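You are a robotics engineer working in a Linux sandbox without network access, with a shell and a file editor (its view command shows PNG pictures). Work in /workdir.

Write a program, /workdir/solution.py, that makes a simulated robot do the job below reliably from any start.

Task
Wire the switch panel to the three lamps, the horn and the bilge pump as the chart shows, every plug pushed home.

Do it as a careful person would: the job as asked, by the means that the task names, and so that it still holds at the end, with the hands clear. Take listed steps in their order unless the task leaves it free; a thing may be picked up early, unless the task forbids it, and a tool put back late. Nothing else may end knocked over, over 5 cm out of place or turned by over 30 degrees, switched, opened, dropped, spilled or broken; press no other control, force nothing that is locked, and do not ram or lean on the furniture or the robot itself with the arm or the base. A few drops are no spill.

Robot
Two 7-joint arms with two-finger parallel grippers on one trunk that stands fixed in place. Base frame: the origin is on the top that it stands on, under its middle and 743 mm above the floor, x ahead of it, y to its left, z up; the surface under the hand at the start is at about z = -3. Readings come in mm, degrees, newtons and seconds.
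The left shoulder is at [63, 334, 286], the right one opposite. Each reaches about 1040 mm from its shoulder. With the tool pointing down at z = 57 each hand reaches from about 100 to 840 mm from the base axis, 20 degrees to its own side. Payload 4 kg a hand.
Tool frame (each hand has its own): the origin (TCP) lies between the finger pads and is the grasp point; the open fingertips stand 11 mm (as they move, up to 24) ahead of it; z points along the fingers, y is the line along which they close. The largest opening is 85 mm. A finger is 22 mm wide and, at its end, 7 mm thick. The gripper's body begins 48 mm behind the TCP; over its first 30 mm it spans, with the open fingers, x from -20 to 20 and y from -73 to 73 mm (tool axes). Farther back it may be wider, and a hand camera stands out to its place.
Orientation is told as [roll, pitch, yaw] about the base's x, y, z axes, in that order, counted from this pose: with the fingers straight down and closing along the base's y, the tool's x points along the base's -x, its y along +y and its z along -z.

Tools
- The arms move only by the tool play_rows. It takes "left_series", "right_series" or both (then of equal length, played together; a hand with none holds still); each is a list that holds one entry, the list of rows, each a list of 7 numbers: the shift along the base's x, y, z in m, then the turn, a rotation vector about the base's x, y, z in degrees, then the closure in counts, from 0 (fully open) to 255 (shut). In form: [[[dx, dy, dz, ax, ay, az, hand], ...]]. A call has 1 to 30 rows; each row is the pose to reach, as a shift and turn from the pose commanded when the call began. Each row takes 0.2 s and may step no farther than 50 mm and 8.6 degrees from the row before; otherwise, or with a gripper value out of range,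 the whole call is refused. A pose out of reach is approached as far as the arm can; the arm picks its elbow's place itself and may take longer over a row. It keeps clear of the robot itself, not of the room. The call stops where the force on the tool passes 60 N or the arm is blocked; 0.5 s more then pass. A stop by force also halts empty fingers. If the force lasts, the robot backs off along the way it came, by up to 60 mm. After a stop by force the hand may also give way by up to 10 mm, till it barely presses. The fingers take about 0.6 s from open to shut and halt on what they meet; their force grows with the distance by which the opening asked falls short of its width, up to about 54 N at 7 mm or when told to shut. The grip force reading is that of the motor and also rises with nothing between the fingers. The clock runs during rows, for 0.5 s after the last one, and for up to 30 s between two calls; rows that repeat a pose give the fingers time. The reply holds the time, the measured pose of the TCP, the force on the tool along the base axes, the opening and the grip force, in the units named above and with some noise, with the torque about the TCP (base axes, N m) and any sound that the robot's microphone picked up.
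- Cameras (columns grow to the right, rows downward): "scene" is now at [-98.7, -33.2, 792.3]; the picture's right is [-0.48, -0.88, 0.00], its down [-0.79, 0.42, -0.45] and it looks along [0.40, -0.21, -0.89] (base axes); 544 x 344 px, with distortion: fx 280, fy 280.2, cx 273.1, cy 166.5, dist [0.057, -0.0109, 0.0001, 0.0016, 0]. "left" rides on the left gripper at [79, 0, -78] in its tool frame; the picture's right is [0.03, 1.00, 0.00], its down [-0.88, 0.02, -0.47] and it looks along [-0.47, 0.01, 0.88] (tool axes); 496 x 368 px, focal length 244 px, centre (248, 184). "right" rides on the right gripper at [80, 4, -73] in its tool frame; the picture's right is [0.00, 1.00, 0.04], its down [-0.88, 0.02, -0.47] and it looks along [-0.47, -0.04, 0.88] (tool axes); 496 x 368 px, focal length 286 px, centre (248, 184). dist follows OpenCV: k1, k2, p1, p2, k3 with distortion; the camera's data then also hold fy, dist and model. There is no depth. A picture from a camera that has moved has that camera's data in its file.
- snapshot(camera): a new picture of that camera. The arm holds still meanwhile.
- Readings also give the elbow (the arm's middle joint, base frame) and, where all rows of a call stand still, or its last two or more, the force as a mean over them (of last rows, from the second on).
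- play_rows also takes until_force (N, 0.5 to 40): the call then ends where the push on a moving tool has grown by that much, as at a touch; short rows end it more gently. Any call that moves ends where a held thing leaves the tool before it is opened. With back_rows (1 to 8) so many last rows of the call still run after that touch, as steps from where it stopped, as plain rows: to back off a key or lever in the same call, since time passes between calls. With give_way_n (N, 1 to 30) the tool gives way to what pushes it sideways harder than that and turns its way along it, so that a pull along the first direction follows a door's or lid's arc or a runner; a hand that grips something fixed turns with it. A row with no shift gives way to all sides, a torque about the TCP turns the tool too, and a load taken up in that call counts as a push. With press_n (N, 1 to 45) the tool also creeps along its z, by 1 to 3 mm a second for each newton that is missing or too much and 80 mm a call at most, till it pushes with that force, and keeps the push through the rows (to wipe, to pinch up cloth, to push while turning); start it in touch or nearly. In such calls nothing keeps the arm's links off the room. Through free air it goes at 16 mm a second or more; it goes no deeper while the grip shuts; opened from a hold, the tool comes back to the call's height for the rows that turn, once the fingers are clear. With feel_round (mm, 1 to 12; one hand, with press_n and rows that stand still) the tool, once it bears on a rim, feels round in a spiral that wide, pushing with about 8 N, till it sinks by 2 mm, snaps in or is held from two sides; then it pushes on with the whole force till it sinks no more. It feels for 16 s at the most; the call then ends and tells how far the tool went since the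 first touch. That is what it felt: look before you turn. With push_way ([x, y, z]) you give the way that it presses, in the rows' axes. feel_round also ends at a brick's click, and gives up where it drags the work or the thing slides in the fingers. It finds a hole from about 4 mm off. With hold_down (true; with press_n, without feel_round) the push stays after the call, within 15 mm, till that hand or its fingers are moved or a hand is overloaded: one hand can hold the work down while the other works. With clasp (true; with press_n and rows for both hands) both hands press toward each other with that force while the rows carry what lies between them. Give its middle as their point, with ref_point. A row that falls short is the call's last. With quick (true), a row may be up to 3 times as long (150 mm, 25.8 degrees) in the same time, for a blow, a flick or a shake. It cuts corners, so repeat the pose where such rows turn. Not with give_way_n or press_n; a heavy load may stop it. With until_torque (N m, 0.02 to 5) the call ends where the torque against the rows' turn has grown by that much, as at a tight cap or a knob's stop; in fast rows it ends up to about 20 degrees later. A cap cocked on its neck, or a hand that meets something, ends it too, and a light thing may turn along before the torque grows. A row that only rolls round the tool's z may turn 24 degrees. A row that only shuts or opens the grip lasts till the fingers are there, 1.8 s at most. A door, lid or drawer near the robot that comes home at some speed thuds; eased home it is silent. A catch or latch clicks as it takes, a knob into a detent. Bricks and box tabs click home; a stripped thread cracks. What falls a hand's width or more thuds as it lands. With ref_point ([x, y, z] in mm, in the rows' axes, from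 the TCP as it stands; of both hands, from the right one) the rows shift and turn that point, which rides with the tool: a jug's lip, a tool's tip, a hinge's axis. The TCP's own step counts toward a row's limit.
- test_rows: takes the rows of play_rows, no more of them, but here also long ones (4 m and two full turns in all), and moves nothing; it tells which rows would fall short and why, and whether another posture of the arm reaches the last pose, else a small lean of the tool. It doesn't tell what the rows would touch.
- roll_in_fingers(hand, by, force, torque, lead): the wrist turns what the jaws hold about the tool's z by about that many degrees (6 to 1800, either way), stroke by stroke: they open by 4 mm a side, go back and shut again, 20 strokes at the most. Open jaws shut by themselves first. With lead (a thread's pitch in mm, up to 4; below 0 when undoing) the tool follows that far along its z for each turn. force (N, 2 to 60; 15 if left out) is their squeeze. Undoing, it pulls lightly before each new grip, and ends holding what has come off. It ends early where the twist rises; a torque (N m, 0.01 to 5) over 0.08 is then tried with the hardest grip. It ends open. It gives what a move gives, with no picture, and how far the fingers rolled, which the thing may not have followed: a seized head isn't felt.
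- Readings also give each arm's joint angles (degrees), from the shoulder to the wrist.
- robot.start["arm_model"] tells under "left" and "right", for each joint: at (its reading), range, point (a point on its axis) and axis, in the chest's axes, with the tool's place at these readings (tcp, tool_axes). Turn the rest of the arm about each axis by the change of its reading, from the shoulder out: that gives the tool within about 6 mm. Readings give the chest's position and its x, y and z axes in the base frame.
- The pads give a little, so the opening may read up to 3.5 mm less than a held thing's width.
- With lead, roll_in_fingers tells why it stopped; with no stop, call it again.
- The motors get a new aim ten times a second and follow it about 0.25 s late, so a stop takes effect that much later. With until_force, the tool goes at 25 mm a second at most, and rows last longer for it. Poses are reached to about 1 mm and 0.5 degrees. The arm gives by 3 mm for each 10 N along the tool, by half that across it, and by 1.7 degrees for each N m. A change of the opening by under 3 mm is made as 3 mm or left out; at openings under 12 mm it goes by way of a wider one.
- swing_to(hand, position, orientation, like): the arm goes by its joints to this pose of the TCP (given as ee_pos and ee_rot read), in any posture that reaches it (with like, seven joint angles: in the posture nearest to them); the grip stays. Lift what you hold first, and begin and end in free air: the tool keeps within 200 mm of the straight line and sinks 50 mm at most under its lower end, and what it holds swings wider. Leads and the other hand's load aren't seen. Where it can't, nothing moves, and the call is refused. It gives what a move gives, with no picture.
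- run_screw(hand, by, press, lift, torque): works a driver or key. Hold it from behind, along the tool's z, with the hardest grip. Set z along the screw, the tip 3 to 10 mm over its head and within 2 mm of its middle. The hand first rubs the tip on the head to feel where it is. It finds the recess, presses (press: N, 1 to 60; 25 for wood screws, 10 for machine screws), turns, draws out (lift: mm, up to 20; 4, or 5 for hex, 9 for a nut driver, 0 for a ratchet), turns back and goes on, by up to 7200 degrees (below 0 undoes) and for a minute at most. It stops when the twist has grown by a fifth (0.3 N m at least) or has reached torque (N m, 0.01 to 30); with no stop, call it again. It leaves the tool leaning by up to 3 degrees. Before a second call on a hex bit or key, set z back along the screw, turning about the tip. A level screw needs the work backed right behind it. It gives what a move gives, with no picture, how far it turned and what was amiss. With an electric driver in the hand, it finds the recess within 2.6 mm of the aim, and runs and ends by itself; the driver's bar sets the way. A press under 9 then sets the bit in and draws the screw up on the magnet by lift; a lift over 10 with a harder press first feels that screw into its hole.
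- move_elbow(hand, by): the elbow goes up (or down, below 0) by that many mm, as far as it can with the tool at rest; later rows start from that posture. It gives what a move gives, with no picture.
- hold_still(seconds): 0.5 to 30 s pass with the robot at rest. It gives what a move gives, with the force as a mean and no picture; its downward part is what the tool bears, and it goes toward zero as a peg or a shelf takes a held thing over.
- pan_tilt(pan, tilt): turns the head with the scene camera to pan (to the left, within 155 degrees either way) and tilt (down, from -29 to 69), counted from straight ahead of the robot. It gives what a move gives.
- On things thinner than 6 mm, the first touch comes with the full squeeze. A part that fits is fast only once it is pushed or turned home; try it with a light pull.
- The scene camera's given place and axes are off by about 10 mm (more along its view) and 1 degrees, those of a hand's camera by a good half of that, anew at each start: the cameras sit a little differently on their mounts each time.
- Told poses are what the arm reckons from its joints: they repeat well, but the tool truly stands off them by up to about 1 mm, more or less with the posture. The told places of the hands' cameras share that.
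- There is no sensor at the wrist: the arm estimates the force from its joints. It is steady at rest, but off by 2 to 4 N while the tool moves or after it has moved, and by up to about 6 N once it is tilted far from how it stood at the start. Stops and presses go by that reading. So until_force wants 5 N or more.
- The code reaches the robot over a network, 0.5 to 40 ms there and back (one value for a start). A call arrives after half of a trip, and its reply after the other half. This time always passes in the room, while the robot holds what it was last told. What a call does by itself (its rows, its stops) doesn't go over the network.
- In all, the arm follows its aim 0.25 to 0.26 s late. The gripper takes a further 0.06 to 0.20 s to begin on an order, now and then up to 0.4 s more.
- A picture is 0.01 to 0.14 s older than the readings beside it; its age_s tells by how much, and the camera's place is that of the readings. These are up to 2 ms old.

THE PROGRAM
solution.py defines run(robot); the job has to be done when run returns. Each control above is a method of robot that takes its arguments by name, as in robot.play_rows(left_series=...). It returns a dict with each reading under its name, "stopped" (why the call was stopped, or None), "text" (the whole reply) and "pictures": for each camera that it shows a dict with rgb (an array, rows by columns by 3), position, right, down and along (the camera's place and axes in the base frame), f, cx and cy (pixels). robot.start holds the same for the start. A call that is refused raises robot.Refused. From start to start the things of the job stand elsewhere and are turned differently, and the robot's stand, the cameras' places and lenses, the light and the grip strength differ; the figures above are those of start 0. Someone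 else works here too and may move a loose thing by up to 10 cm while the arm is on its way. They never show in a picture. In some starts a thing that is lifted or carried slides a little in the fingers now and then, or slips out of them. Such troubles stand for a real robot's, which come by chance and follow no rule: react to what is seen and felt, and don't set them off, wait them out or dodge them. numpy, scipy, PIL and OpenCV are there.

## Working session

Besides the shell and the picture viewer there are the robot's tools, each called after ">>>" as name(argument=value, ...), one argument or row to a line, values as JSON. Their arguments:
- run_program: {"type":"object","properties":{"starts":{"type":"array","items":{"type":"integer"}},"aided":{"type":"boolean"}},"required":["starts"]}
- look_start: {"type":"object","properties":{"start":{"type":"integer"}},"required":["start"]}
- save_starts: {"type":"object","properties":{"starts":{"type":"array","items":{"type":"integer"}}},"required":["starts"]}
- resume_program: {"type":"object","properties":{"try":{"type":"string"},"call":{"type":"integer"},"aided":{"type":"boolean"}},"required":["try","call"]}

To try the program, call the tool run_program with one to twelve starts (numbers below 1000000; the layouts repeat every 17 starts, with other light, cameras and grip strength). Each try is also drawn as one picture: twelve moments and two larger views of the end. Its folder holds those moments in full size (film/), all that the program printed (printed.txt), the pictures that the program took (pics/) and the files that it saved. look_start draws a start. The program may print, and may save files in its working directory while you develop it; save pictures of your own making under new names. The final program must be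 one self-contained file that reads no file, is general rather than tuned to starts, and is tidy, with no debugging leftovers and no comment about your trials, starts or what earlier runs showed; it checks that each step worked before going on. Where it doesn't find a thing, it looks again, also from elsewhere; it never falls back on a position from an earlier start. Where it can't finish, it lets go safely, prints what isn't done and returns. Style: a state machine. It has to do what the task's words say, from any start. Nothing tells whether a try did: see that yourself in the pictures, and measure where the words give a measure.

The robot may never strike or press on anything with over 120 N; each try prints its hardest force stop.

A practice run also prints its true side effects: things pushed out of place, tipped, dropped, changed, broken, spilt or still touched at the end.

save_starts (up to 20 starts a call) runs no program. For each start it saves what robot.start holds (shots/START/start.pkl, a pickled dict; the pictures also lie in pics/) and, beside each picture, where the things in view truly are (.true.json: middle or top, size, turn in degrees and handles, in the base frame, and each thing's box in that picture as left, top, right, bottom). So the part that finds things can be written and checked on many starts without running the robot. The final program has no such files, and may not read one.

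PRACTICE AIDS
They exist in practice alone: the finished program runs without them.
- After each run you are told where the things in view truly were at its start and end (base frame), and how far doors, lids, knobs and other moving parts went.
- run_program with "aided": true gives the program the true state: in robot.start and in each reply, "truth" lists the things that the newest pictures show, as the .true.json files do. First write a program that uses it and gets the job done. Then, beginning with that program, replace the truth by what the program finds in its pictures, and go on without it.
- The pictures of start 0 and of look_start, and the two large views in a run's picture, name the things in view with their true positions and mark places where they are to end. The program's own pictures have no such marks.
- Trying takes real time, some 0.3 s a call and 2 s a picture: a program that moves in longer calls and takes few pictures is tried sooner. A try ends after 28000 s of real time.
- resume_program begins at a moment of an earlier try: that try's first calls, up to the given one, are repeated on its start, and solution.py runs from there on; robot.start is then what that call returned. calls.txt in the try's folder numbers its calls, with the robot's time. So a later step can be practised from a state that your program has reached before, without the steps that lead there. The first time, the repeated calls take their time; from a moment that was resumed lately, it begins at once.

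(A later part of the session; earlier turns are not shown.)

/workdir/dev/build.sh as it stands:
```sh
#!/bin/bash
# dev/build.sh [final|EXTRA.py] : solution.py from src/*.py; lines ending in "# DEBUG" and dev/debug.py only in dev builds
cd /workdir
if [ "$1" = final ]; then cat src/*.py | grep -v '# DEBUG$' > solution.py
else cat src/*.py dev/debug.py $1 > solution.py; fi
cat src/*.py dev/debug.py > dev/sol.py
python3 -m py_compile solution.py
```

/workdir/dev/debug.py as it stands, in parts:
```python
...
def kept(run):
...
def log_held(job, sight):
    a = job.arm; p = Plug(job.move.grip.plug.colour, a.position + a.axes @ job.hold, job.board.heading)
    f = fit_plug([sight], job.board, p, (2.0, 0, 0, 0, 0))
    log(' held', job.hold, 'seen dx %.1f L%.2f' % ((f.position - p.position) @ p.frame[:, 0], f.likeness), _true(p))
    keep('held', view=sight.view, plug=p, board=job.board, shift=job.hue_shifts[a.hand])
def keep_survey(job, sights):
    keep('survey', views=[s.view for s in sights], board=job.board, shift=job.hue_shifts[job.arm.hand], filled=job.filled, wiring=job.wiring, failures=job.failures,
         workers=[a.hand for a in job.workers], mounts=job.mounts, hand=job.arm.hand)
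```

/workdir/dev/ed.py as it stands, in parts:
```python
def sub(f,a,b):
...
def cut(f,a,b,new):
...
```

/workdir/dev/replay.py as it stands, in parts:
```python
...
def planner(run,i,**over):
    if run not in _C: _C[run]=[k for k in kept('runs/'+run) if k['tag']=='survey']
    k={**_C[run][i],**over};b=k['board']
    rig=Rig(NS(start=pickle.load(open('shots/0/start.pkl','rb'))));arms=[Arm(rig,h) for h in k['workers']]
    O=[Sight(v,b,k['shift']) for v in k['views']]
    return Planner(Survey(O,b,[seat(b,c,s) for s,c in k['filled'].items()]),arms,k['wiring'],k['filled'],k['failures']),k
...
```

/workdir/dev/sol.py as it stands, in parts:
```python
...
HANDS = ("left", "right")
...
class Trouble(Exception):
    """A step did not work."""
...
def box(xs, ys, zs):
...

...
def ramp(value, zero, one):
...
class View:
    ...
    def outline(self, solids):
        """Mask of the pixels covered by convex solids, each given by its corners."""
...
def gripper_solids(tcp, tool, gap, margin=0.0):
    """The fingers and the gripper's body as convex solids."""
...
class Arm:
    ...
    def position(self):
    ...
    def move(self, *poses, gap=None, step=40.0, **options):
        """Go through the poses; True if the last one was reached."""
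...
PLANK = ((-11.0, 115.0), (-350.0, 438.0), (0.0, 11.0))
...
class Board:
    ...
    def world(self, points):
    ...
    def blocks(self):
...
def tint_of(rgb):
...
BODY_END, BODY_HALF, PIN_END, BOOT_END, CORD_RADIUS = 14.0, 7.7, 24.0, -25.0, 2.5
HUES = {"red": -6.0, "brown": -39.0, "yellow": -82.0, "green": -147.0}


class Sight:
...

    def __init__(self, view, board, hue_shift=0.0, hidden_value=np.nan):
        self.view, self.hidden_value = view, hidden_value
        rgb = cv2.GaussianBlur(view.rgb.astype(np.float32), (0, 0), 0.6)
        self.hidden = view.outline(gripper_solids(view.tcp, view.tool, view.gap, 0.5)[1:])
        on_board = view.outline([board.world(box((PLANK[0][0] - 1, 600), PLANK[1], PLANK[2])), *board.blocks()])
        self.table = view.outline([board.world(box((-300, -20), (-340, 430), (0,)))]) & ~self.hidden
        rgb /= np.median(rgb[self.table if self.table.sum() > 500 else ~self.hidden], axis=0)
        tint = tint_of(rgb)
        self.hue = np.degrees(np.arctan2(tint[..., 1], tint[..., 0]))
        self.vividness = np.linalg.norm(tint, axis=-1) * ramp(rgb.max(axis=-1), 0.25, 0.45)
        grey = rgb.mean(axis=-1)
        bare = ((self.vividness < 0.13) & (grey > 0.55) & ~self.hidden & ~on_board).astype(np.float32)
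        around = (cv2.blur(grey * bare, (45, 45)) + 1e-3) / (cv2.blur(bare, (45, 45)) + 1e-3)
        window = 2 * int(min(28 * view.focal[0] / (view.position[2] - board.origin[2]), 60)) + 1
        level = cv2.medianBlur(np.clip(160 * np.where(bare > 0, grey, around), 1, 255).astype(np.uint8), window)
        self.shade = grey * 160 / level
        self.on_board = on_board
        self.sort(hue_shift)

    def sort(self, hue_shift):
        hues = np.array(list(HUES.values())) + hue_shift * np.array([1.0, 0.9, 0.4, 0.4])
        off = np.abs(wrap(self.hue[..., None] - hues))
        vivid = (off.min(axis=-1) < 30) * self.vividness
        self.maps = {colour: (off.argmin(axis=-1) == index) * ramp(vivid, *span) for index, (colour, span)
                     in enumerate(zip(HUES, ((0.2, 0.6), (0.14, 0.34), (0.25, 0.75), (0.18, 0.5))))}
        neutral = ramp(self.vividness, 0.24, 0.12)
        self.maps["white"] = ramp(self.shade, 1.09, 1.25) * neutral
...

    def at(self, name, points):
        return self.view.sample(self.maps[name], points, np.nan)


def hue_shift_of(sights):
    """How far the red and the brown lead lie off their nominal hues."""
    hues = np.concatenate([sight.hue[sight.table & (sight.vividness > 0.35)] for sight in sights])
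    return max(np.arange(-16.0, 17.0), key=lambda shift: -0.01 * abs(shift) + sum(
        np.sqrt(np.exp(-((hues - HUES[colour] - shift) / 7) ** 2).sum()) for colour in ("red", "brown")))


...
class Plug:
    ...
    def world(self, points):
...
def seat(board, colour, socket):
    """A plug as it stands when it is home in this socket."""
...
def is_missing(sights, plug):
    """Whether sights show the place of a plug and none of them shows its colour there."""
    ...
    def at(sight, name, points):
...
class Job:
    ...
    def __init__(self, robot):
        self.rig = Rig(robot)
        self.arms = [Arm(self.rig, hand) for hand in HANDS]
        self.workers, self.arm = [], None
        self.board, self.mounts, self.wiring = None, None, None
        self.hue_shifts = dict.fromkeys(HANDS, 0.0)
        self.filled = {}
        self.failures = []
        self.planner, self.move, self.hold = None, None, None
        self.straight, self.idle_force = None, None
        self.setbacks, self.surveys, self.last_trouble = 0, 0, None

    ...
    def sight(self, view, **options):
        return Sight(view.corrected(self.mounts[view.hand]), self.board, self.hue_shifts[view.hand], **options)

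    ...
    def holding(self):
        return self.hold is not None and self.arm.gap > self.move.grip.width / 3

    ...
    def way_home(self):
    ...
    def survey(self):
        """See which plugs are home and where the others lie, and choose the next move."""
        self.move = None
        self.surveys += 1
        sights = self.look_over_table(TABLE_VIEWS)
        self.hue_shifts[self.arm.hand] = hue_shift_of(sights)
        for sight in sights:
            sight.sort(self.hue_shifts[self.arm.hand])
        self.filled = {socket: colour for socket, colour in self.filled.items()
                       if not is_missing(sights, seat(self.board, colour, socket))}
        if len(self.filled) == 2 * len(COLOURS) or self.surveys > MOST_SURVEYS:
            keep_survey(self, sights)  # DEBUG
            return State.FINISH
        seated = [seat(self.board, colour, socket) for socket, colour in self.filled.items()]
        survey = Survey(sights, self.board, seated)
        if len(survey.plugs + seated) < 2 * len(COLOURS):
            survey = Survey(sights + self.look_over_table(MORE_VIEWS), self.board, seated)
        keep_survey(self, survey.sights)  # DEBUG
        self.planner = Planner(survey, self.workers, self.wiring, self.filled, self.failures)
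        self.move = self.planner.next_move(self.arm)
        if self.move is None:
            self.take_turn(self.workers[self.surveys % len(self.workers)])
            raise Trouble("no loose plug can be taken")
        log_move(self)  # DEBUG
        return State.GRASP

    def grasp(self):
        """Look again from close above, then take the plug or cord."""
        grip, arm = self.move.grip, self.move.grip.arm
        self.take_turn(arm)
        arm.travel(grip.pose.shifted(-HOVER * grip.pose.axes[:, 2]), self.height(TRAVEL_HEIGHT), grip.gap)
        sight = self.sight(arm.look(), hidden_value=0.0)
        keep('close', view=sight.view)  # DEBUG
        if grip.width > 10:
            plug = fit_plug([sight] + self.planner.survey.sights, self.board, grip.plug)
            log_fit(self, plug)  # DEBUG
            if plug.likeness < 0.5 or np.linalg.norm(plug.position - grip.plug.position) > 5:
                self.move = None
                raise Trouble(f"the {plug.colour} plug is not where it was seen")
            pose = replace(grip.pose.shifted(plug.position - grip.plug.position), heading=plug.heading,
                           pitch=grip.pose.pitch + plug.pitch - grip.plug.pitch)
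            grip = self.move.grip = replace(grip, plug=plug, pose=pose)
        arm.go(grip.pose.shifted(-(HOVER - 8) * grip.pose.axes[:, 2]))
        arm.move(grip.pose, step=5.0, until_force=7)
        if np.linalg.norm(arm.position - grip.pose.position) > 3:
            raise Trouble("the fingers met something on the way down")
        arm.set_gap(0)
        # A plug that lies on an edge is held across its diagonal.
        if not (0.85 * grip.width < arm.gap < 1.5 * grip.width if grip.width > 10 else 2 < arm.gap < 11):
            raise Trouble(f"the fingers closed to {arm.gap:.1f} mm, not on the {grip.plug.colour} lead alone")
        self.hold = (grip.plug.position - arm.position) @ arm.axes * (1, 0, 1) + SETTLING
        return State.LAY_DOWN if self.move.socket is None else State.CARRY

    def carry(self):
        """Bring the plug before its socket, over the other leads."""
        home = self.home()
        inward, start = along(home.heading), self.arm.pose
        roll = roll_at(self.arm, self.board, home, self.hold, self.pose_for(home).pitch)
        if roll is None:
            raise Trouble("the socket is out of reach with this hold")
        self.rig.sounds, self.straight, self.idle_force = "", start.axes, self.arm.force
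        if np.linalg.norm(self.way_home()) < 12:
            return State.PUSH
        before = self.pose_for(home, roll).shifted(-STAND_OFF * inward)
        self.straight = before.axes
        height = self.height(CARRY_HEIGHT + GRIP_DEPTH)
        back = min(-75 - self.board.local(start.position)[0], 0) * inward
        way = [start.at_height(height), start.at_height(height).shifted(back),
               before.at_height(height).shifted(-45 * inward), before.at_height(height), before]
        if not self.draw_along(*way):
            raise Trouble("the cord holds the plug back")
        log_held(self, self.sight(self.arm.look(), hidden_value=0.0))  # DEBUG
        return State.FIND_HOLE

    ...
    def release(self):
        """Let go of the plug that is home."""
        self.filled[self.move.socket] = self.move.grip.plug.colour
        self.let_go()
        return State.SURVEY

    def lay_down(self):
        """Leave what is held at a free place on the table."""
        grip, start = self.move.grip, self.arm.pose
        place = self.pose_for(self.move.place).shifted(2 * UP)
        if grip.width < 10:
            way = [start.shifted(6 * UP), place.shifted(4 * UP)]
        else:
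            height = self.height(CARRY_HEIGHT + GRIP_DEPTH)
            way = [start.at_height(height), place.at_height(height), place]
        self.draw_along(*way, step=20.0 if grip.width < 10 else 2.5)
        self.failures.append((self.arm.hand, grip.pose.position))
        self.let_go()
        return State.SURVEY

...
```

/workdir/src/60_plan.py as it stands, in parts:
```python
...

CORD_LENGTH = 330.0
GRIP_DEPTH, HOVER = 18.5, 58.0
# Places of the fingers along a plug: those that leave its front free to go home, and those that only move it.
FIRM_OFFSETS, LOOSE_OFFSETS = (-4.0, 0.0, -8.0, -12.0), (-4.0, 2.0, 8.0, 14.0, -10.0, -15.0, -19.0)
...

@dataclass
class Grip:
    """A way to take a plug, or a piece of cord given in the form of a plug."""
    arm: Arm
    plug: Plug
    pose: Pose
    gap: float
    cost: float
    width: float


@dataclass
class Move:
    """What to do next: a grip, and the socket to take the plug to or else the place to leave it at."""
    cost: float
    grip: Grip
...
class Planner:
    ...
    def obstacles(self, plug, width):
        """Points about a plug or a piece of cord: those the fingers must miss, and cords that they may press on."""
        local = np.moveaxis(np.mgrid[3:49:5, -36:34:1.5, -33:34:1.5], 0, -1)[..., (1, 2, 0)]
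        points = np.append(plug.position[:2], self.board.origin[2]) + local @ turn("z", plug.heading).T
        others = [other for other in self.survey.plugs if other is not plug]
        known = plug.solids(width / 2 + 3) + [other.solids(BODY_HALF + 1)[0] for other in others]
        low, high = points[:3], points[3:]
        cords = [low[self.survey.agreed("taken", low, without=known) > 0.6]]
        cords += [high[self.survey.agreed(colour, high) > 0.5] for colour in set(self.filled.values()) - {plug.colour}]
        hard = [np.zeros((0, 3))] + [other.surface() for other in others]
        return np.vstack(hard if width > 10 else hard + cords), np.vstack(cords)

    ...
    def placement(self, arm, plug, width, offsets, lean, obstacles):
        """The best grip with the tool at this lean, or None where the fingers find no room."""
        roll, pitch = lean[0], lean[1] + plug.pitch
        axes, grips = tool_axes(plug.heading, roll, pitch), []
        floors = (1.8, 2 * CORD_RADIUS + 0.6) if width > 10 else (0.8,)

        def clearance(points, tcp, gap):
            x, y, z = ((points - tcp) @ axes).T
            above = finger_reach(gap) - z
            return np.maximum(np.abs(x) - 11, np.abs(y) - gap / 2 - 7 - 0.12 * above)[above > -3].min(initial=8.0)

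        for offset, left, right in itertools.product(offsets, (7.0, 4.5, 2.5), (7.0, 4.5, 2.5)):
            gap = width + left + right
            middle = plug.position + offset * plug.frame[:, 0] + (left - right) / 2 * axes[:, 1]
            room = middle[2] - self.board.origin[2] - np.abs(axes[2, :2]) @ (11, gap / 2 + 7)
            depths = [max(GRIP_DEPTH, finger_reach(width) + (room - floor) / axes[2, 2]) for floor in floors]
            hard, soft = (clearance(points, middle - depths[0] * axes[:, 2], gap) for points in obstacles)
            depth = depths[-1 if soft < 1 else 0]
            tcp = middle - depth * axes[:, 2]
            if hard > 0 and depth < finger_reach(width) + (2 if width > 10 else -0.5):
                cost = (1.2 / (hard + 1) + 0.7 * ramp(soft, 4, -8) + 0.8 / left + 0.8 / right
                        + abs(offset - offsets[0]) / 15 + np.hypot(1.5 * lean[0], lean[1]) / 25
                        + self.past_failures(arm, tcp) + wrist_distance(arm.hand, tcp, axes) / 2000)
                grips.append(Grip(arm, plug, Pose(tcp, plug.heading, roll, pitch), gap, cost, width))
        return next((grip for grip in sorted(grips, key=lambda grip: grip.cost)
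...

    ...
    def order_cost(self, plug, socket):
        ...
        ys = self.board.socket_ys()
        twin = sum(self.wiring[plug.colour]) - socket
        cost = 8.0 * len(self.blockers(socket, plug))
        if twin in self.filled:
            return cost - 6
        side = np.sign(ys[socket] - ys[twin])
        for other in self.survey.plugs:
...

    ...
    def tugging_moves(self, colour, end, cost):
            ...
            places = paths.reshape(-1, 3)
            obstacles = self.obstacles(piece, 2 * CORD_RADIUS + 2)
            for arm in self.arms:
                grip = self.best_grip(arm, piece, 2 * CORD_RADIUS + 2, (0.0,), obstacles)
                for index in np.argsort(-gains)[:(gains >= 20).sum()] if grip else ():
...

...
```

View /workdir/view/sv.png

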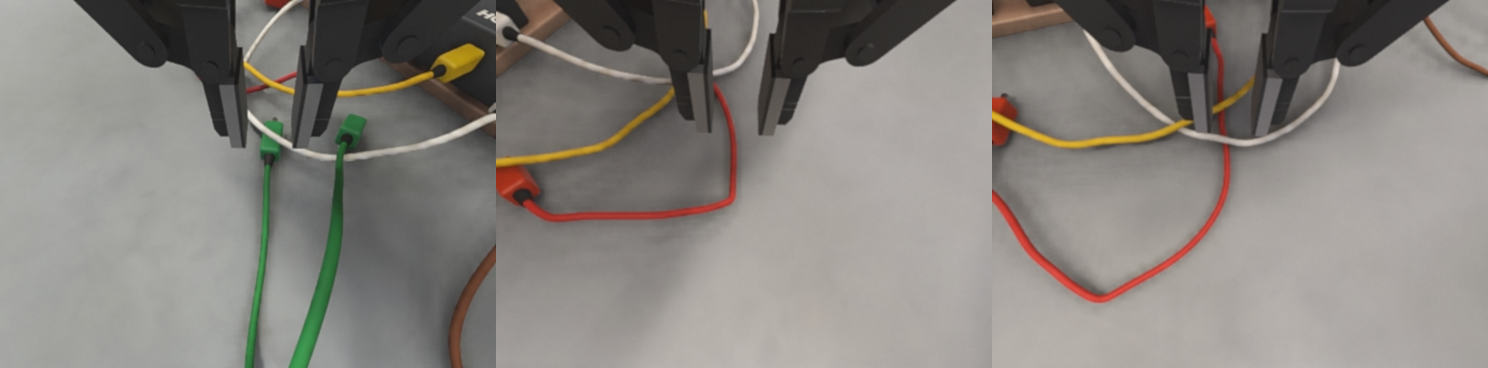

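```bash
cd /workdir && mkdir -p old/v2 && cp src/* old/v2/ && cat dev/ed.py && cat > /tmp/e.py <<'E'
import sys; sys.path.insert(0,'dev')
from ed import *
sub('50','''HUES = {"red": -6.0, "brown": -39.0, "yellow": -82.0, "green": -147.0}
''','''# For each colour, the range of its hue and the vividness at which it begins to count and counts in full.
HUES = {"red": ((-16, 30), (0.2, 0.6)), "brown": ((-58, -16), (0.14, 0.34)), "yellow": ((-112, -58), (0.25, 0.75)),
        "green": ((-175, -115), (0.18, 0.5))}
''')
sub('50','''board, hue_shift=0.0, hidden_value=np.nan):
        self.view, self.hidden_value = view, hidden_value
''','''board, hidden_value=np.nan):
        self.view = view
''')
cut('50','        self.hidden = view.outline(','    def at(self, name, points):','''        hidden = view.outline(gripper_solids(view.tcp, view.tool, view.gap, 0.5)[1:])
        on_board = view.outline([board.world(box((PLANK[0][0] - 1, 600), PLANK[1], PLANK[2])), *board.blocks()])
        table = view.outline([board.world(box((-300, -20), (-340, 430), (0,)))]) & ~hidden
        rgb /= np.median(rgb[table if table.sum() > 500 else ~hidden], axis=0)
        tint = tint_of(rgb)
        vividness = np.linalg.norm(tint, axis=-1) * ramp(rgb.max(axis=-1), 0.25, 0.45)
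        hue = np.degrees(np.arctan2(tint[..., 1], tint[..., 0]))
        hue += 20 * np.minimum(vividness, 1) ** 2 * (np.abs(hue + 30) < 20)  # Brown is never as vivid as red.
        grey = rgb.mean(axis=-1)
        bare = ((vividness < 0.13) & (grey > 0.55) & ~hidden & ~on_board).astype(np.float32)
        around = (cv2.blur(grey * bare, (45, 45)) + 1e-3) / (cv2.blur(bare, (45, 45)) + 1e-3)
        window = 2 * int(min(28 * view.focal[0] / (view.position[2] - board.origin[2]), 60)) + 1
        level = cv2.medianBlur(np.clip(160 * np.where(bare > 0, grey, around), 1, 255).astype(np.uint8), window)
        shade = grey * 160 / level
        maps = {colour: (low < hue) * (hue <= high) * ramp(vividness, *span)
                for colour, ((low, high), span) in HUES.items()}
        maps["white"] = ramp(shade, 1.09, 1.25) * ramp(vividness, 0.24, 0.12)
        taken = np.max([*maps.values(), 2 * cv2.blur(maps["white"] ** 2, (3, 3))], axis=0)
        maps["taken"] = np.where(on_board, np.nan, taken)
        maps["dark"] = ramp(shade, 0.7, 0.48) * ramp(vividness, 0.5, 0.25)
        self.maps = {name: np.where(hidden, hidden_value, image).astype(np.float32) for name, image in maps.items()}

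''')
cut('50','def hue_shift_of(sights):','@dataclass\nclass Plug','')
sub('70','''        self.hue_shifts = dict.fromkeys(HANDS, 0.0)
        self.filled = {}
''','''        self.snapped, self.filled = {}, {}
''')
sub('70','self.board, self.hue_shifts[view.hand], **options)','self.board, **options)')
cut('70','        self.hue_shifts[self.arm.hand] = hue','        self.filled = {socket: colour for','')
sub('70','for socket, colour in self.filled.items()\n                       if not is_missing','for socket, colour in self.snapped.items()\n                       if not is_missing')
sub('70','''        self.filled[self.move.socket] = self.move.grip.plug.colour
''','''        self.snapped[self.move.socket] = self.filled[self.move.socket] = self.move.grip.plug.colour
''')
sub('70','''        home = self.home()
        inward, start''','''        self.snapped.pop(self.move.socket, None)
        home = self.home()
        inward, start''')
sub('70','return self.hold is not None and self.arm.gap > self.move.grip.width / 3','return self.hold is not None and (self.move.grip.on_cord or self.arm.gap > self.move.grip.width / 3)')
sub('60','''    cost: float
    width: float

''','''    cost: float
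    width: float

    @property
    def on_cord(self):
        return self.width == CORD_WIDTH

''')
sub('60','CORD_LENGTH = 330.0','CORD_LENGTH, CORD_WIDTH = 330.0, 2 * CORD_RADIUS + 2')
sub('60','hard if width > 10 else hard + cords','hard + cords if width == CORD_WIDTH else hard')
sub('60','floors = (1.8, 2 * CORD_RADIUS + 0.6) if width > 10 else (0.8,)','floors, overreach = ((0.8,), -0.5) if width == CORD_WIDTH else ((1.8, 2 * CORD_RADIUS + 0.6), 2.0)')
sub('60','(2 if width > 10 else -0.5)','overreach')
sub('60','self.obstacles(piece, 2 * CORD_RADIUS + 2)','self.obstacles(piece, CORD_WIDTH)')
sub('60','piece, 2 * CORD_RADIUS + 2, (0.0,)','piece, CORD_WIDTH, (0.0,)')
sub('70','''        if grip.width > 10:
            plug = fit''','''        if grip.on_cord:
            across = grip.plug.world(box((-6, 0, 6), np.arange(-7, 8), (0,))).reshape(3, -1, 3)
            if np.nan_to_num(sight.at(grip.plug.colour, across)).max(axis=1).mean() < 0.3:
                raise Trouble(f"the {grip.plug.colour} cord is not where it was seen")
        else:
            plug = fit''')
sub('70','''        if not (0.85 * grip.width < arm.gap < 1.5 * grip.width if grip.width > 10 else 2 < arm.gap < 11):''','''        if arm.gap > 1.5 * grip.width or arm.gap < 0.85 * grip.width and not grip.on_cord:''')
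sub('70','# A plug that lies on an edge is held across its diagonal.','# A plug that lies on an edge is held across its diagonal, and a cord all but vanishes in the pads.')
sub('70','        if grip.width < 10:\n            way','        if grip.on_cord:\n            way')
sub('70','20.0 if grip.width < 10 else 2.5','20.0 if grip.on_cord else 2.5')
sub('60','''        twin = sum(self.wiring[plug.colour]) - socket
''','''        twin = sum(self.wiring[plug.colour]) - socket
        for place, cost in ((socket, -12.0), (twin, np.inf)):
            if np.linalg.norm(seat(self.board, plug.colour, place).position - plug.position) < IN_SOCKET:
                return cost
''')
sub('60','GRIP_DEPTH, HOVER = 18.5, 58.0','GRIP_DEPTH, HOVER = 18.5, 58.0\nIN_SOCKET = 12.0  # A plug this near to its seat has its pin in the hole.')
sub('70','np.linalg.norm(self.way_home()) < 12','np.linalg.norm(self.way_home()) < IN_SOCKET')
E
python3 /tmp/e.py && sed -i "s/, shift=job.hue_shifts\[a.hand\]//; s/ shift=job.hue_shifts\[job.arm.hand\],//" dev/debug.py && sed -i "s/Sight(v,b,k\['shift'\])/Sight(v,b)/" dev/replay.py && dev/build.sh && grep -n "10\b" src/60_plan.py | grep width; cat > dev/t_all.py <<'E'
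# all kept surveys: plugs found vs truth
import sys,glob;sys.path.insert(0,'dev')
from replay import *
from multiprocessing import Pool
def one(r):
    r=r[5:];out=[];n=0;bad=0
    K=[k for k in kept('runs/'+r) if k['tag']=='survey']
    for i in range(min(len(K),14)):
        P,k=planner(r,i);T=[t for t in k['truth'] or [] if t['name'].endswith(' plug')];n+=1
        miss=[s for s,c in k['filled'].items() if is_missing(P.survey.sights[:4],seat(P.board,c,s))]
        tot=len(P.survey.plugs)+len(k['filled'])
        wrong=[p.colour[0] for p in P.survey.plugs if sum(t['name']==p.colour+' plug' for t in T)==2 and min(np.linalg.norm(t['centre']-p.position) for t in T if t['name']==p.colour+' plug')>7]
        if miss or tot!=10: out.append(f"s{i}:{tot}{miss or ''}")
    return r,n,out
if __name__=='__main__':
    for x in Pool(4).map(one,sorted(sum([glob.glob(f'runs/{a}_*') for a in sys.argv[1:]],[]))): print(*x)
E
nproc; time python3 dev/t_all.py 015 016
```

```text
def sub(f,a,b):
    f='/workdir/'+f if '/' in f else __import__('glob').glob('/workdir/src/'+f+'*')[0]
    s=open(f).read(); assert s.count(a)==1,(f,a[:60],s.count(a)); open(f,'w').write(s.replace(a,b))
def cut(f,a,b,new):
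    f=__import__('glob').glob('/workdir/src/'+f+'*')[0]
    s=open(f).read(); i=s.index(a); j=s.index(b,i) if b else len(s); open(f,'w').write(s[:i]+new+s[j:])
2
015_start0 14 []
015_start1 11 []
015_start10 14 ['s6:9', 's11:9']
015_start14 14 []
015_start2 12 []
015_start6 11 ['s1:9']
016_start0 14 ['s4:9', 's5:9', 's6:9', 's7:9', 's9:9', 's10:9', 's12:9', 's13:9']
016_start3 14 ['s1:9']
016_start5 14 ['s1:9', 's10:9']
016_start7 14 ['s4:9', 's5:9', 's6:9', 's7:8', 's8:9', 's9:9', 's13:9']
016_start8 14 []
016_start9 11 ['s3:9']
real	2m3.088s
user	3m53.056s
sys	0m8.330s
```

>>> run_program(
  starts=[4,7,11,12,13,15,16],
  aided=true,
)

```text
start 4: the program ran to its end; ended at 635 s after 450 calls; force stops 0; side effects: none; picture: runs/017_start4/film.png
truly, at the start (base frame, mm): red lead middle [646.0, 227.0, -4.0]; red plug middle [719.0, 143.0, 0.0], turned -164.0 degrees; red plug middle [586.0, 112.0, 0.0], turned 164.0 degrees; yellow lead middle [754.0, 263.0, -4.0]; yellow plug middle [805.0, 190.0, 0.0], turned -161.0 degrees; yellow plug middle [759.0, 143.0, 0.0], turned -170.0 degrees; white lead middle [341.0, 106.0, -4.0]; white plug middle [404.0, 5.0, 0.0], turned -160.0 degrees; white plug middle [331.0, 13.0, 0.0], turned -160.0 degrees; brown lead middle [211.0, 114.0, -4.0]; brown plug middle [250.0, 8.0, 0.0], turned -173.0 degrees; brown plug middle [195.0, 17.0, 0.0], turned -170.0 degrees; green lead middle [413.0, 192.0, -4.0]; green plug middle [510.0, 125.0, 0.0], turned -138.0 degrees; green plug middle [454.0, 112.0, 0.0], turned -127.0 degrees; wiring chart middle [605.0, -220.0, 142.0], turned -167.0 degrees
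truly, at the end (base frame, mm): red lead middle [695.0, 129.0, 17.0]; red plug middle [847.0, 96.0, 29.0], turned -165.0 degrees; red plug middle [576.0, 26.0, 29.0], turned -168.0 degrees; yellow lead middle [623.0, 125.0, 19.0]; yellow plug middle [760.0, 74.0, 29.0], turned -165.0 degrees; yellow plug middle [530.0, 14.0, 29.0], turned -166.0 degrees; white lead middle [555.0, 116.0, 13.0]; white plug middle [672.0, 51.0, 28.0], turned -163.0 degrees; white plug middle [484.0, 2.0, 29.0], turned -167.0 degrees; brown lead middle [342.0, 66.0, 11.0]; brown plug middle [438.0, -10.0, 29.0], turned -165.0 degrees; brown plug middle [295.0, -47.0, 29.0], turned -166.0 degrees; green lead middle [276.0, 43.0, 14.0]; green plug middle [393.0, -22.0, 29.0], turned -165.0 degrees; green plug middle [204.0, -71.0, 29.0], turned -167.0 degrees; wiring chart middle [605.0, -220.0, 142.0], turned -167.0 degrees
All five leads are wired.

start 7: the program ran to its end; ended at 762 s after 499 calls; force stops 0; side effects: none; picture: runs/017_start7/film.png
truly, at the start (base frame, mm): red lead middle [275.0, 178.0, 0.0]; red plug middle [362.0, 149.0, 2.0], turned -133.0 degrees; red plug middle [347.0, 85.0, 2.0], turned -127.0 degrees; yellow lead middle [292.0, 272.0, -1.0]; yellow plug middle [394.0, 303.0, 2.0], turned -94.0 degrees; yellow plug middle [392.0, 238.0, 2.0], turned -88.0 degrees; white lead middle [253.0, -54.0, -1.0]; white plug middle [357.0, -105.0, 2.0], turned -128.0 degrees; white plug middle [305.0, -129.0, 2.0], turned -122.0 degrees; brown lead middle [241.0, -189.0, -2.0]; brown plug middle [338.0, -242.0, 2.0], turned -143.0 degrees; brown plug middle [269.0, -297.0, 2.0], turned -143.0 degrees; green lead middle [242.0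, -22.0, -1.0]; green plug middle [317.0, 42.0, 2.0], turned -73.0 degrees; green plug middle [357.0, -18.0, 2.0], turned -72.0 degrees; wiring chart middle [677.0, -85.0, 141.0], turned -103.0 degrees
truly, at the end (base frame, mm): red lead middle [412.0, 197.0, 15.0]; red plug middle [501.0, 323.0, 30.0], turned -99.0 degrees; red plug middle [452.0, 46.0, 30.0], turned -101.0 degrees; yellow lead middle [383.0, 132.0, 17.0]; yellow plug middle [486.0, 235.0, 31.0], turned -100.0 degrees; yellow plug middle [444.0, 0.0, 30.0], turned -100.0 degrees; white lead middle [363.0, 67.0, 12.0]; white plug middle [470.0, 146.0, 30.0], turned -98.0 degrees; white plug middle [435.0, -45.0, 30.0], turned -102.0 degrees; brown lead middle [319.0, -148.0, 12.0]; brown plug middle [427.0, -92.0, 30.0], turned -99.0 degrees; brown plug middle [401.0, -237.0, 30.0], turned -101.0 degrees; green lead middle [312.0, -218.0, 16.0]; green plug middle [419.0, -137.0, 31.0], turned -100.0 degrees; green plug middle [385.0, -331.0, 30.0], turned -101.0 degrees
All five leads are wired.

start 11: the program ran to its end; ended at 202 s after 101 calls; force stops 0; side effects: none; picture: runs/017_start11/film.png
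truly, at the start (base frame, mm): red lead middle [205.0, 127.0, -4.0]; red plug middle [243.0, 216.0, 1.0], turned -43.0 degrees; red plug middle [282.0, 200.0, 1.0], turned -22.0 degrees; yellow lead middle [250.0, 368.0, -4.0]; yellow plug middle [347.0, 369.0, 1.0], turned -113.0 degrees; yellow plug middle [347.0, 312.0, 1.0], turned -103.0 degrees; white lead middle [196.0, -56.0, -2.0]; white plug middle [289.0, -14.0, 1.0], turned -92.0 degrees; white plug middle [306.0, -98.0, 1.0], turned -95.0 degrees; brown lead middle [124.0, -206.0, -4.0]; brown plug middle [212.0, -172.0, 1.0], turned -86.0 degrees; brown plug middle [233.0, -198.0, 1.0], turned -76.0 degrees; green lead middle [255.0, 19.0, -4.0]; green plug middle [377.0, -4.0, 1.0], turned -110.0 degrees; green plug middle [303.0, -70.0, 1.0], turned -124.0 degrees; wiring chart middle [647.0, 35.0, 143.0], turned -91.0 degrees
truly, at the end (base frame, mm): red lead middle [205.0, 127.0, -4.0]; red plug middle [243.0, 216.0, 1.0], turned -43.0 degrees; red plug middle [282.0, 200.0, 1.0], turned -22.0 degrees; yellow lead middle [250.0, 368.0, -4.0]; yellow plug middle [347.0, 369.0, 1.0], turned -113.0 degrees; yellow plug middle [347.0, 312.0, 1.0], turned -103.0 degrees; white lead middle [196.0, -56.0, -2.0]; white plug middle [289.0, -14.0, 1.0], turned -92.0 degrees; white plug middle [306.0, -98.0, 1.0], turned -95.0 degrees; brown lead middle [124.0, -206.0, -4.0]; brown plug middle [212.0, -172.0, 1.0], turned -86.0 degrees; brown plug middle [233.0, -198.0, 1.0], turned -76.0 degrees; green lead middle [255.0, 19.0, -4.0]; green plug middle [377.0, -4.0, 1.0], turned -110.0 degrees; green plug middle [303.0, -70.0, 1.0], turned -124.0 degrees
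Not wired: red, yellow, white, brown, green. Last setback: the panel's sockets are not where they were expected.

start 12: the program ran to its end; ended at 1006 s after 635 calls; force stops 0; side effects: none; picture: runs/017_start12/film.png
truly, at the start (base frame, mm): red lead middle [207.0, 173.0, -3.0]; red plug middle [307.0, 140.0, 1.0], turned -124.0 degrees; red plug middle [286.0, 115.0, 1.0], turned -108.0 degrees; yellow lead middle [269.0, 265.0, -3.0]; yellow plug middle [359.0, 352.0, 1.0], turned -56.0 degrees; yellow plug middle [373.0, 224.0, 1.0], turned -88.0 degrees; white lead middle [285.0, -126.0, -3.0]; white plug middle [379.0, -108.0, 1.0], turned -100.0 degrees; white plug middle [392.0, -135.0, 1.0], turned -81.0 degrees; brown lead middle [208.0, -238.0, -3.0]; brown plug middle [310.0, -203.0, 1.0], turned -86.0 degrees; brown plug middle [304.0, -238.0, 1.0], turned -67.0 degrees; green lead middle [291.0, 74.0, -3.0]; green plug middle [399.0, 120.0, 1.0], turned -98.0 degrees; green plug middle [374.0, 61.0, 1.0], turned -105.0 degrees; wiring chart middle [666.0, 65.0, 147.0], turned -91.0 degrees
truly, at the end (base frame, mm): red lead middle [374.0, 209.0, 27.0]; red plug middle [421.0, 357.0, 30.0], turned -90.0 degrees; red plug middle [416.0, 78.0, 30.0], turned -91.0 degrees; yellow lead middle [332.0, 146.0, 11.0]; yellow plug middle [419.0, 266.0, 30.0], turned -87.0 degrees; yellow plug middle [414.0, 32.0, 30.0], turned -95.0 degrees; white lead middle [324.0, 82.0, 12.0]; white plug middle [417.0, 177.0, 30.0], turned -90.0 degrees; white plug middle [414.0, -17.0, 30.0], turned -91.0 degrees; brown lead middle [314.0, -138.0, 12.0]; brown plug middle [412.0, -66.0, 30.0], turned -89.0 degrees; brown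 plug middle [410.0, -212.0, 30.0], turned -92.0 degrees; green lead middle [343.0, -203.0, 19.0]; green plug middle [412.0, -113.0, 31.0], turned -92.0 degrees; green plug middle [408.0, -307.0, 30.0], turned -92.0 degrees
All five leads are wired.

start 13: the program ran to its end; ended at 168 s after 107 calls; force stops 0; side effects: none; picture: runs/017_start13/film.png
truly, at the start (base frame, mm): red lead middle [212.0, 39.0, 0.0]; red plug middle [239.0, 152.0, 4.0], turned -36.0 degrees; red plug middle [340.0, 45.0, 4.0], turned -81.0 degrees; yellow lead middle [182.0, 222.0, 0.0]; yellow plug middle [281.0, 283.0, 4.0], turned -75.0 degrees; yellow plug middle [284.0, 184.0, 4.0], turned -90.0 degrees; white lead middle [259.0, -162.0, 0.0]; white plug middle [366.0, -177.0, 4.0], turned -113.0 degrees; white plug middle [335.0, -239.0, 4.0], turned -123.0 degrees; brown lead middle [258.0, -389.0, 0.0]; brown plug middle [319.0, -303.0, 4.0], turned -60.0 degrees; brown plug middle [382.0, -400.0, 4.0], turned -84.0 degrees; green lead middle [240.0, -66.0, 0.0]; green plug middle [343.0, -59.0, 4.0], turned -110.0 degrees; green plug middle [336.0, -88.0, 4.0], turned -81.0 degrees; wiring chart middle [638.0, -8.0, 148.0], turned -86.0 degrees
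truly, at the end (base frame, mm): red lead middle [212.0, 39.0, 0.0]; red plug middle [239.0, 152.0, 4.0], turned -36.0 degrees; red plug middle [340.0, 45.0, 4.0], turned -81.0 degrees; yellow lead middle [182.0, 222.0, 0.0]; yellow plug middle [281.0, 283.0, 4.0], turned -75.0 degrees; yellow plug middle [284.0, 184.0, 4.0], turned -90.0 degrees; white lead middle [259.0, -162.0, 0.0]; white plug middle [366.0, -177.0, 4.0], turned -113.0 degrees; white plug middle [335.0, -239.0, 4.0], turned -123.0 degrees; brown lead middle [258.0, -389.0, 0.0]; brown plug middle [319.0, -303.0, 4.0], turned -60.0 degrees; brown plug middle [382.0, -400.0, 4.0], turned -84.0 degrees; green lead middle [240.0, -66.0, 0.0]; green plug middle [343.0, -59.0, 4.0], turned -110.0 degrees; green plug middle [336.0, -88.0, 4.0], turned -81.0 degrees; wiring chart middle [638.0, -8.0, 148.0], turned -86.0 degrees
Not wired: red, yellow, white, brown, green. Last setback: the left hand did not get there.

start 15: the program ran to its end; ended at 650 s after 434 calls; force stops 0; side effects: none; picture: runs/017_start15/film.png
truly, at the start (base frame, mm): red lead middle [282.0, 220.0, -2.0]; red plug middle [403.0, 249.0, 3.0], turned -89.0 degrees; red plug middle [361.0, 159.0, 3.0], turned -99.0 degrees; yellow lead middle [198.0, 418.0, -2.0]; yellow plug middle [300.0, 455.0, 3.0], turned -95.0 degrees; yellow plug middle [299.0, 364.0, 3.0], turned -97.0 degrees; white lead middle [248.0, -4.0, -2.0]; white plug middle [363.0, -18.0, 3.0], turned -102.0 degrees; white plug middle [319.0, -67.0, 3.0], turned -109.0 degrees; brown lead middle [292.0, -185.0, -2.0]; brown plug middle [383.0, -135.0, 3.0], turned -79.0 degrees; brown plug middle [403.0, -210.0, 3.0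], turned -88.0 degrees; green lead middle [276.0, 98.0, -2.0]; green plug middle [383.0, 134.0, 3.0], turned -81.0 degrees; green plug middle [372.0, 77.0, 3.0], turned -86.0 degrees; wiring chart middle [677.0, 123.0, 141.0], turned -94.0 degrees
truly, at the end (base frame, mm): red lead middle [363.0, 283.0, 17.0]; red plug middle [432.0, 423.0, 32.0], turned -87.0 degrees; red plug middle [434.0, 145.0, 32.0], turned -90.0 degrees; yellow lead middle [349.0, 216.0, 14.0]; yellow plug middle [433.0, 333.0, 32.0], turned -87.0 degrees; yellow plug middle [432.0, 98.0, 31.0], turned -93.0 degrees; white lead middle [346.0, 123.0, 33.0]; white plug middle [433.0, 243.0, 32.0], turned -87.0 degrees; white plug middle [432.0, 49.0, 31.0], turned -90.0 degrees; brown lead middle [336.0, -71.0, 13.0]; brown plug middle [433.0, 2.0, 32.0], turned -90.0 degrees; brown plug middle [433.0, -146.0, 32.0], turned -90.0 degrees; green lead middle [341.0, -141.0, 16.0]; green plug middle [433.0, -46.0, 32.0], turned -90.0 degrees; green plug middle [433.0, -240.0, 32.0], turned -90.0 degrees
All five leads are wired.

start 16: the program ran to its end; ended at 790 s after 488 calls; force stops 1, the hardest at 75 N; side effects: none; picture: runs/017_start16/film.png
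truly, at the start (base frame, mm): red lead middle [198.0, 122.0, -4.0]; red plug middle [300.0, 146.0, -1.0], turned -89.0 degrees; red plug middle [298.0, 101.0, -1.0], turned -88.0 degrees; yellow lead middle [247.0, 268.0, -5.0]; yellow plug middle [361.0, 263.0, -1.0], turned -112.0 degrees; yellow plug middle [323.0, 209.0, -1.0], turned -103.0 degrees; white lead middle [160.0, -161.0, -5.0]; white plug middle [256.0, -149.0, -1.0], turned -106.0 degrees; white plug middle [257.0, -190.0, -1.0], turned -106.0 degrees; brown lead middle [198.0, -229.0, -3.0]; brown plug middle [310.0, -256.0, -1.0], turned -113.0 degrees; brown plug middle [271.0, -278.0, -1.0], turned -102.0 degrees; green lead middle [219.0, 56.0, -5.0]; green plug middle [346.0, 74.0, -1.0], turned -105.0 degrees; green plug middle [269.0, -50.0, -1.0], turned -142.0 degrees; wiring chart middle [624.0, -26.0, 139.0], turned -101.0 degrees
truly, at the end (base frame, mm): red lead middle [336.0, 193.0, 18.0]; red plug middle [427.0, 320.0, 28.0], turned -98.0 degrees; red plug middle [385.0, 44.0, 28.0], turned -101.0 degrees; yellow lead middle [313.0, 132.0, 16.0]; yellow plug middle [412.0, 231.0, 28.0], turned -98.0 degrees; yellow plug middle [376.0, -3.0, 28.0], turned -99.0 degrees; white lead middle [295.0, 50.0, 12.0]; white plug middle [400.0, 142.0, 28.0], turned -97.0 degrees; white plug middle [371.0, -50.0, 28.0], turned -99.0 degrees; brown lead middle [284.0, -119.0, 18.0]; brown plug middle [364.0, -97.0, 28.0], turned -99.0 degrees; brown plug middle [341.0, -243.0, 28.0], turned -101.0 degrees; green lead middle [249.0, -234.0, 15.0]; green plug middle [356.0, -145.0, 29.0], turned -97.0 degrees; green plug middle [327.0, -337.0, 28.0], turned -99.0 degrees
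All five leads are wired.
```

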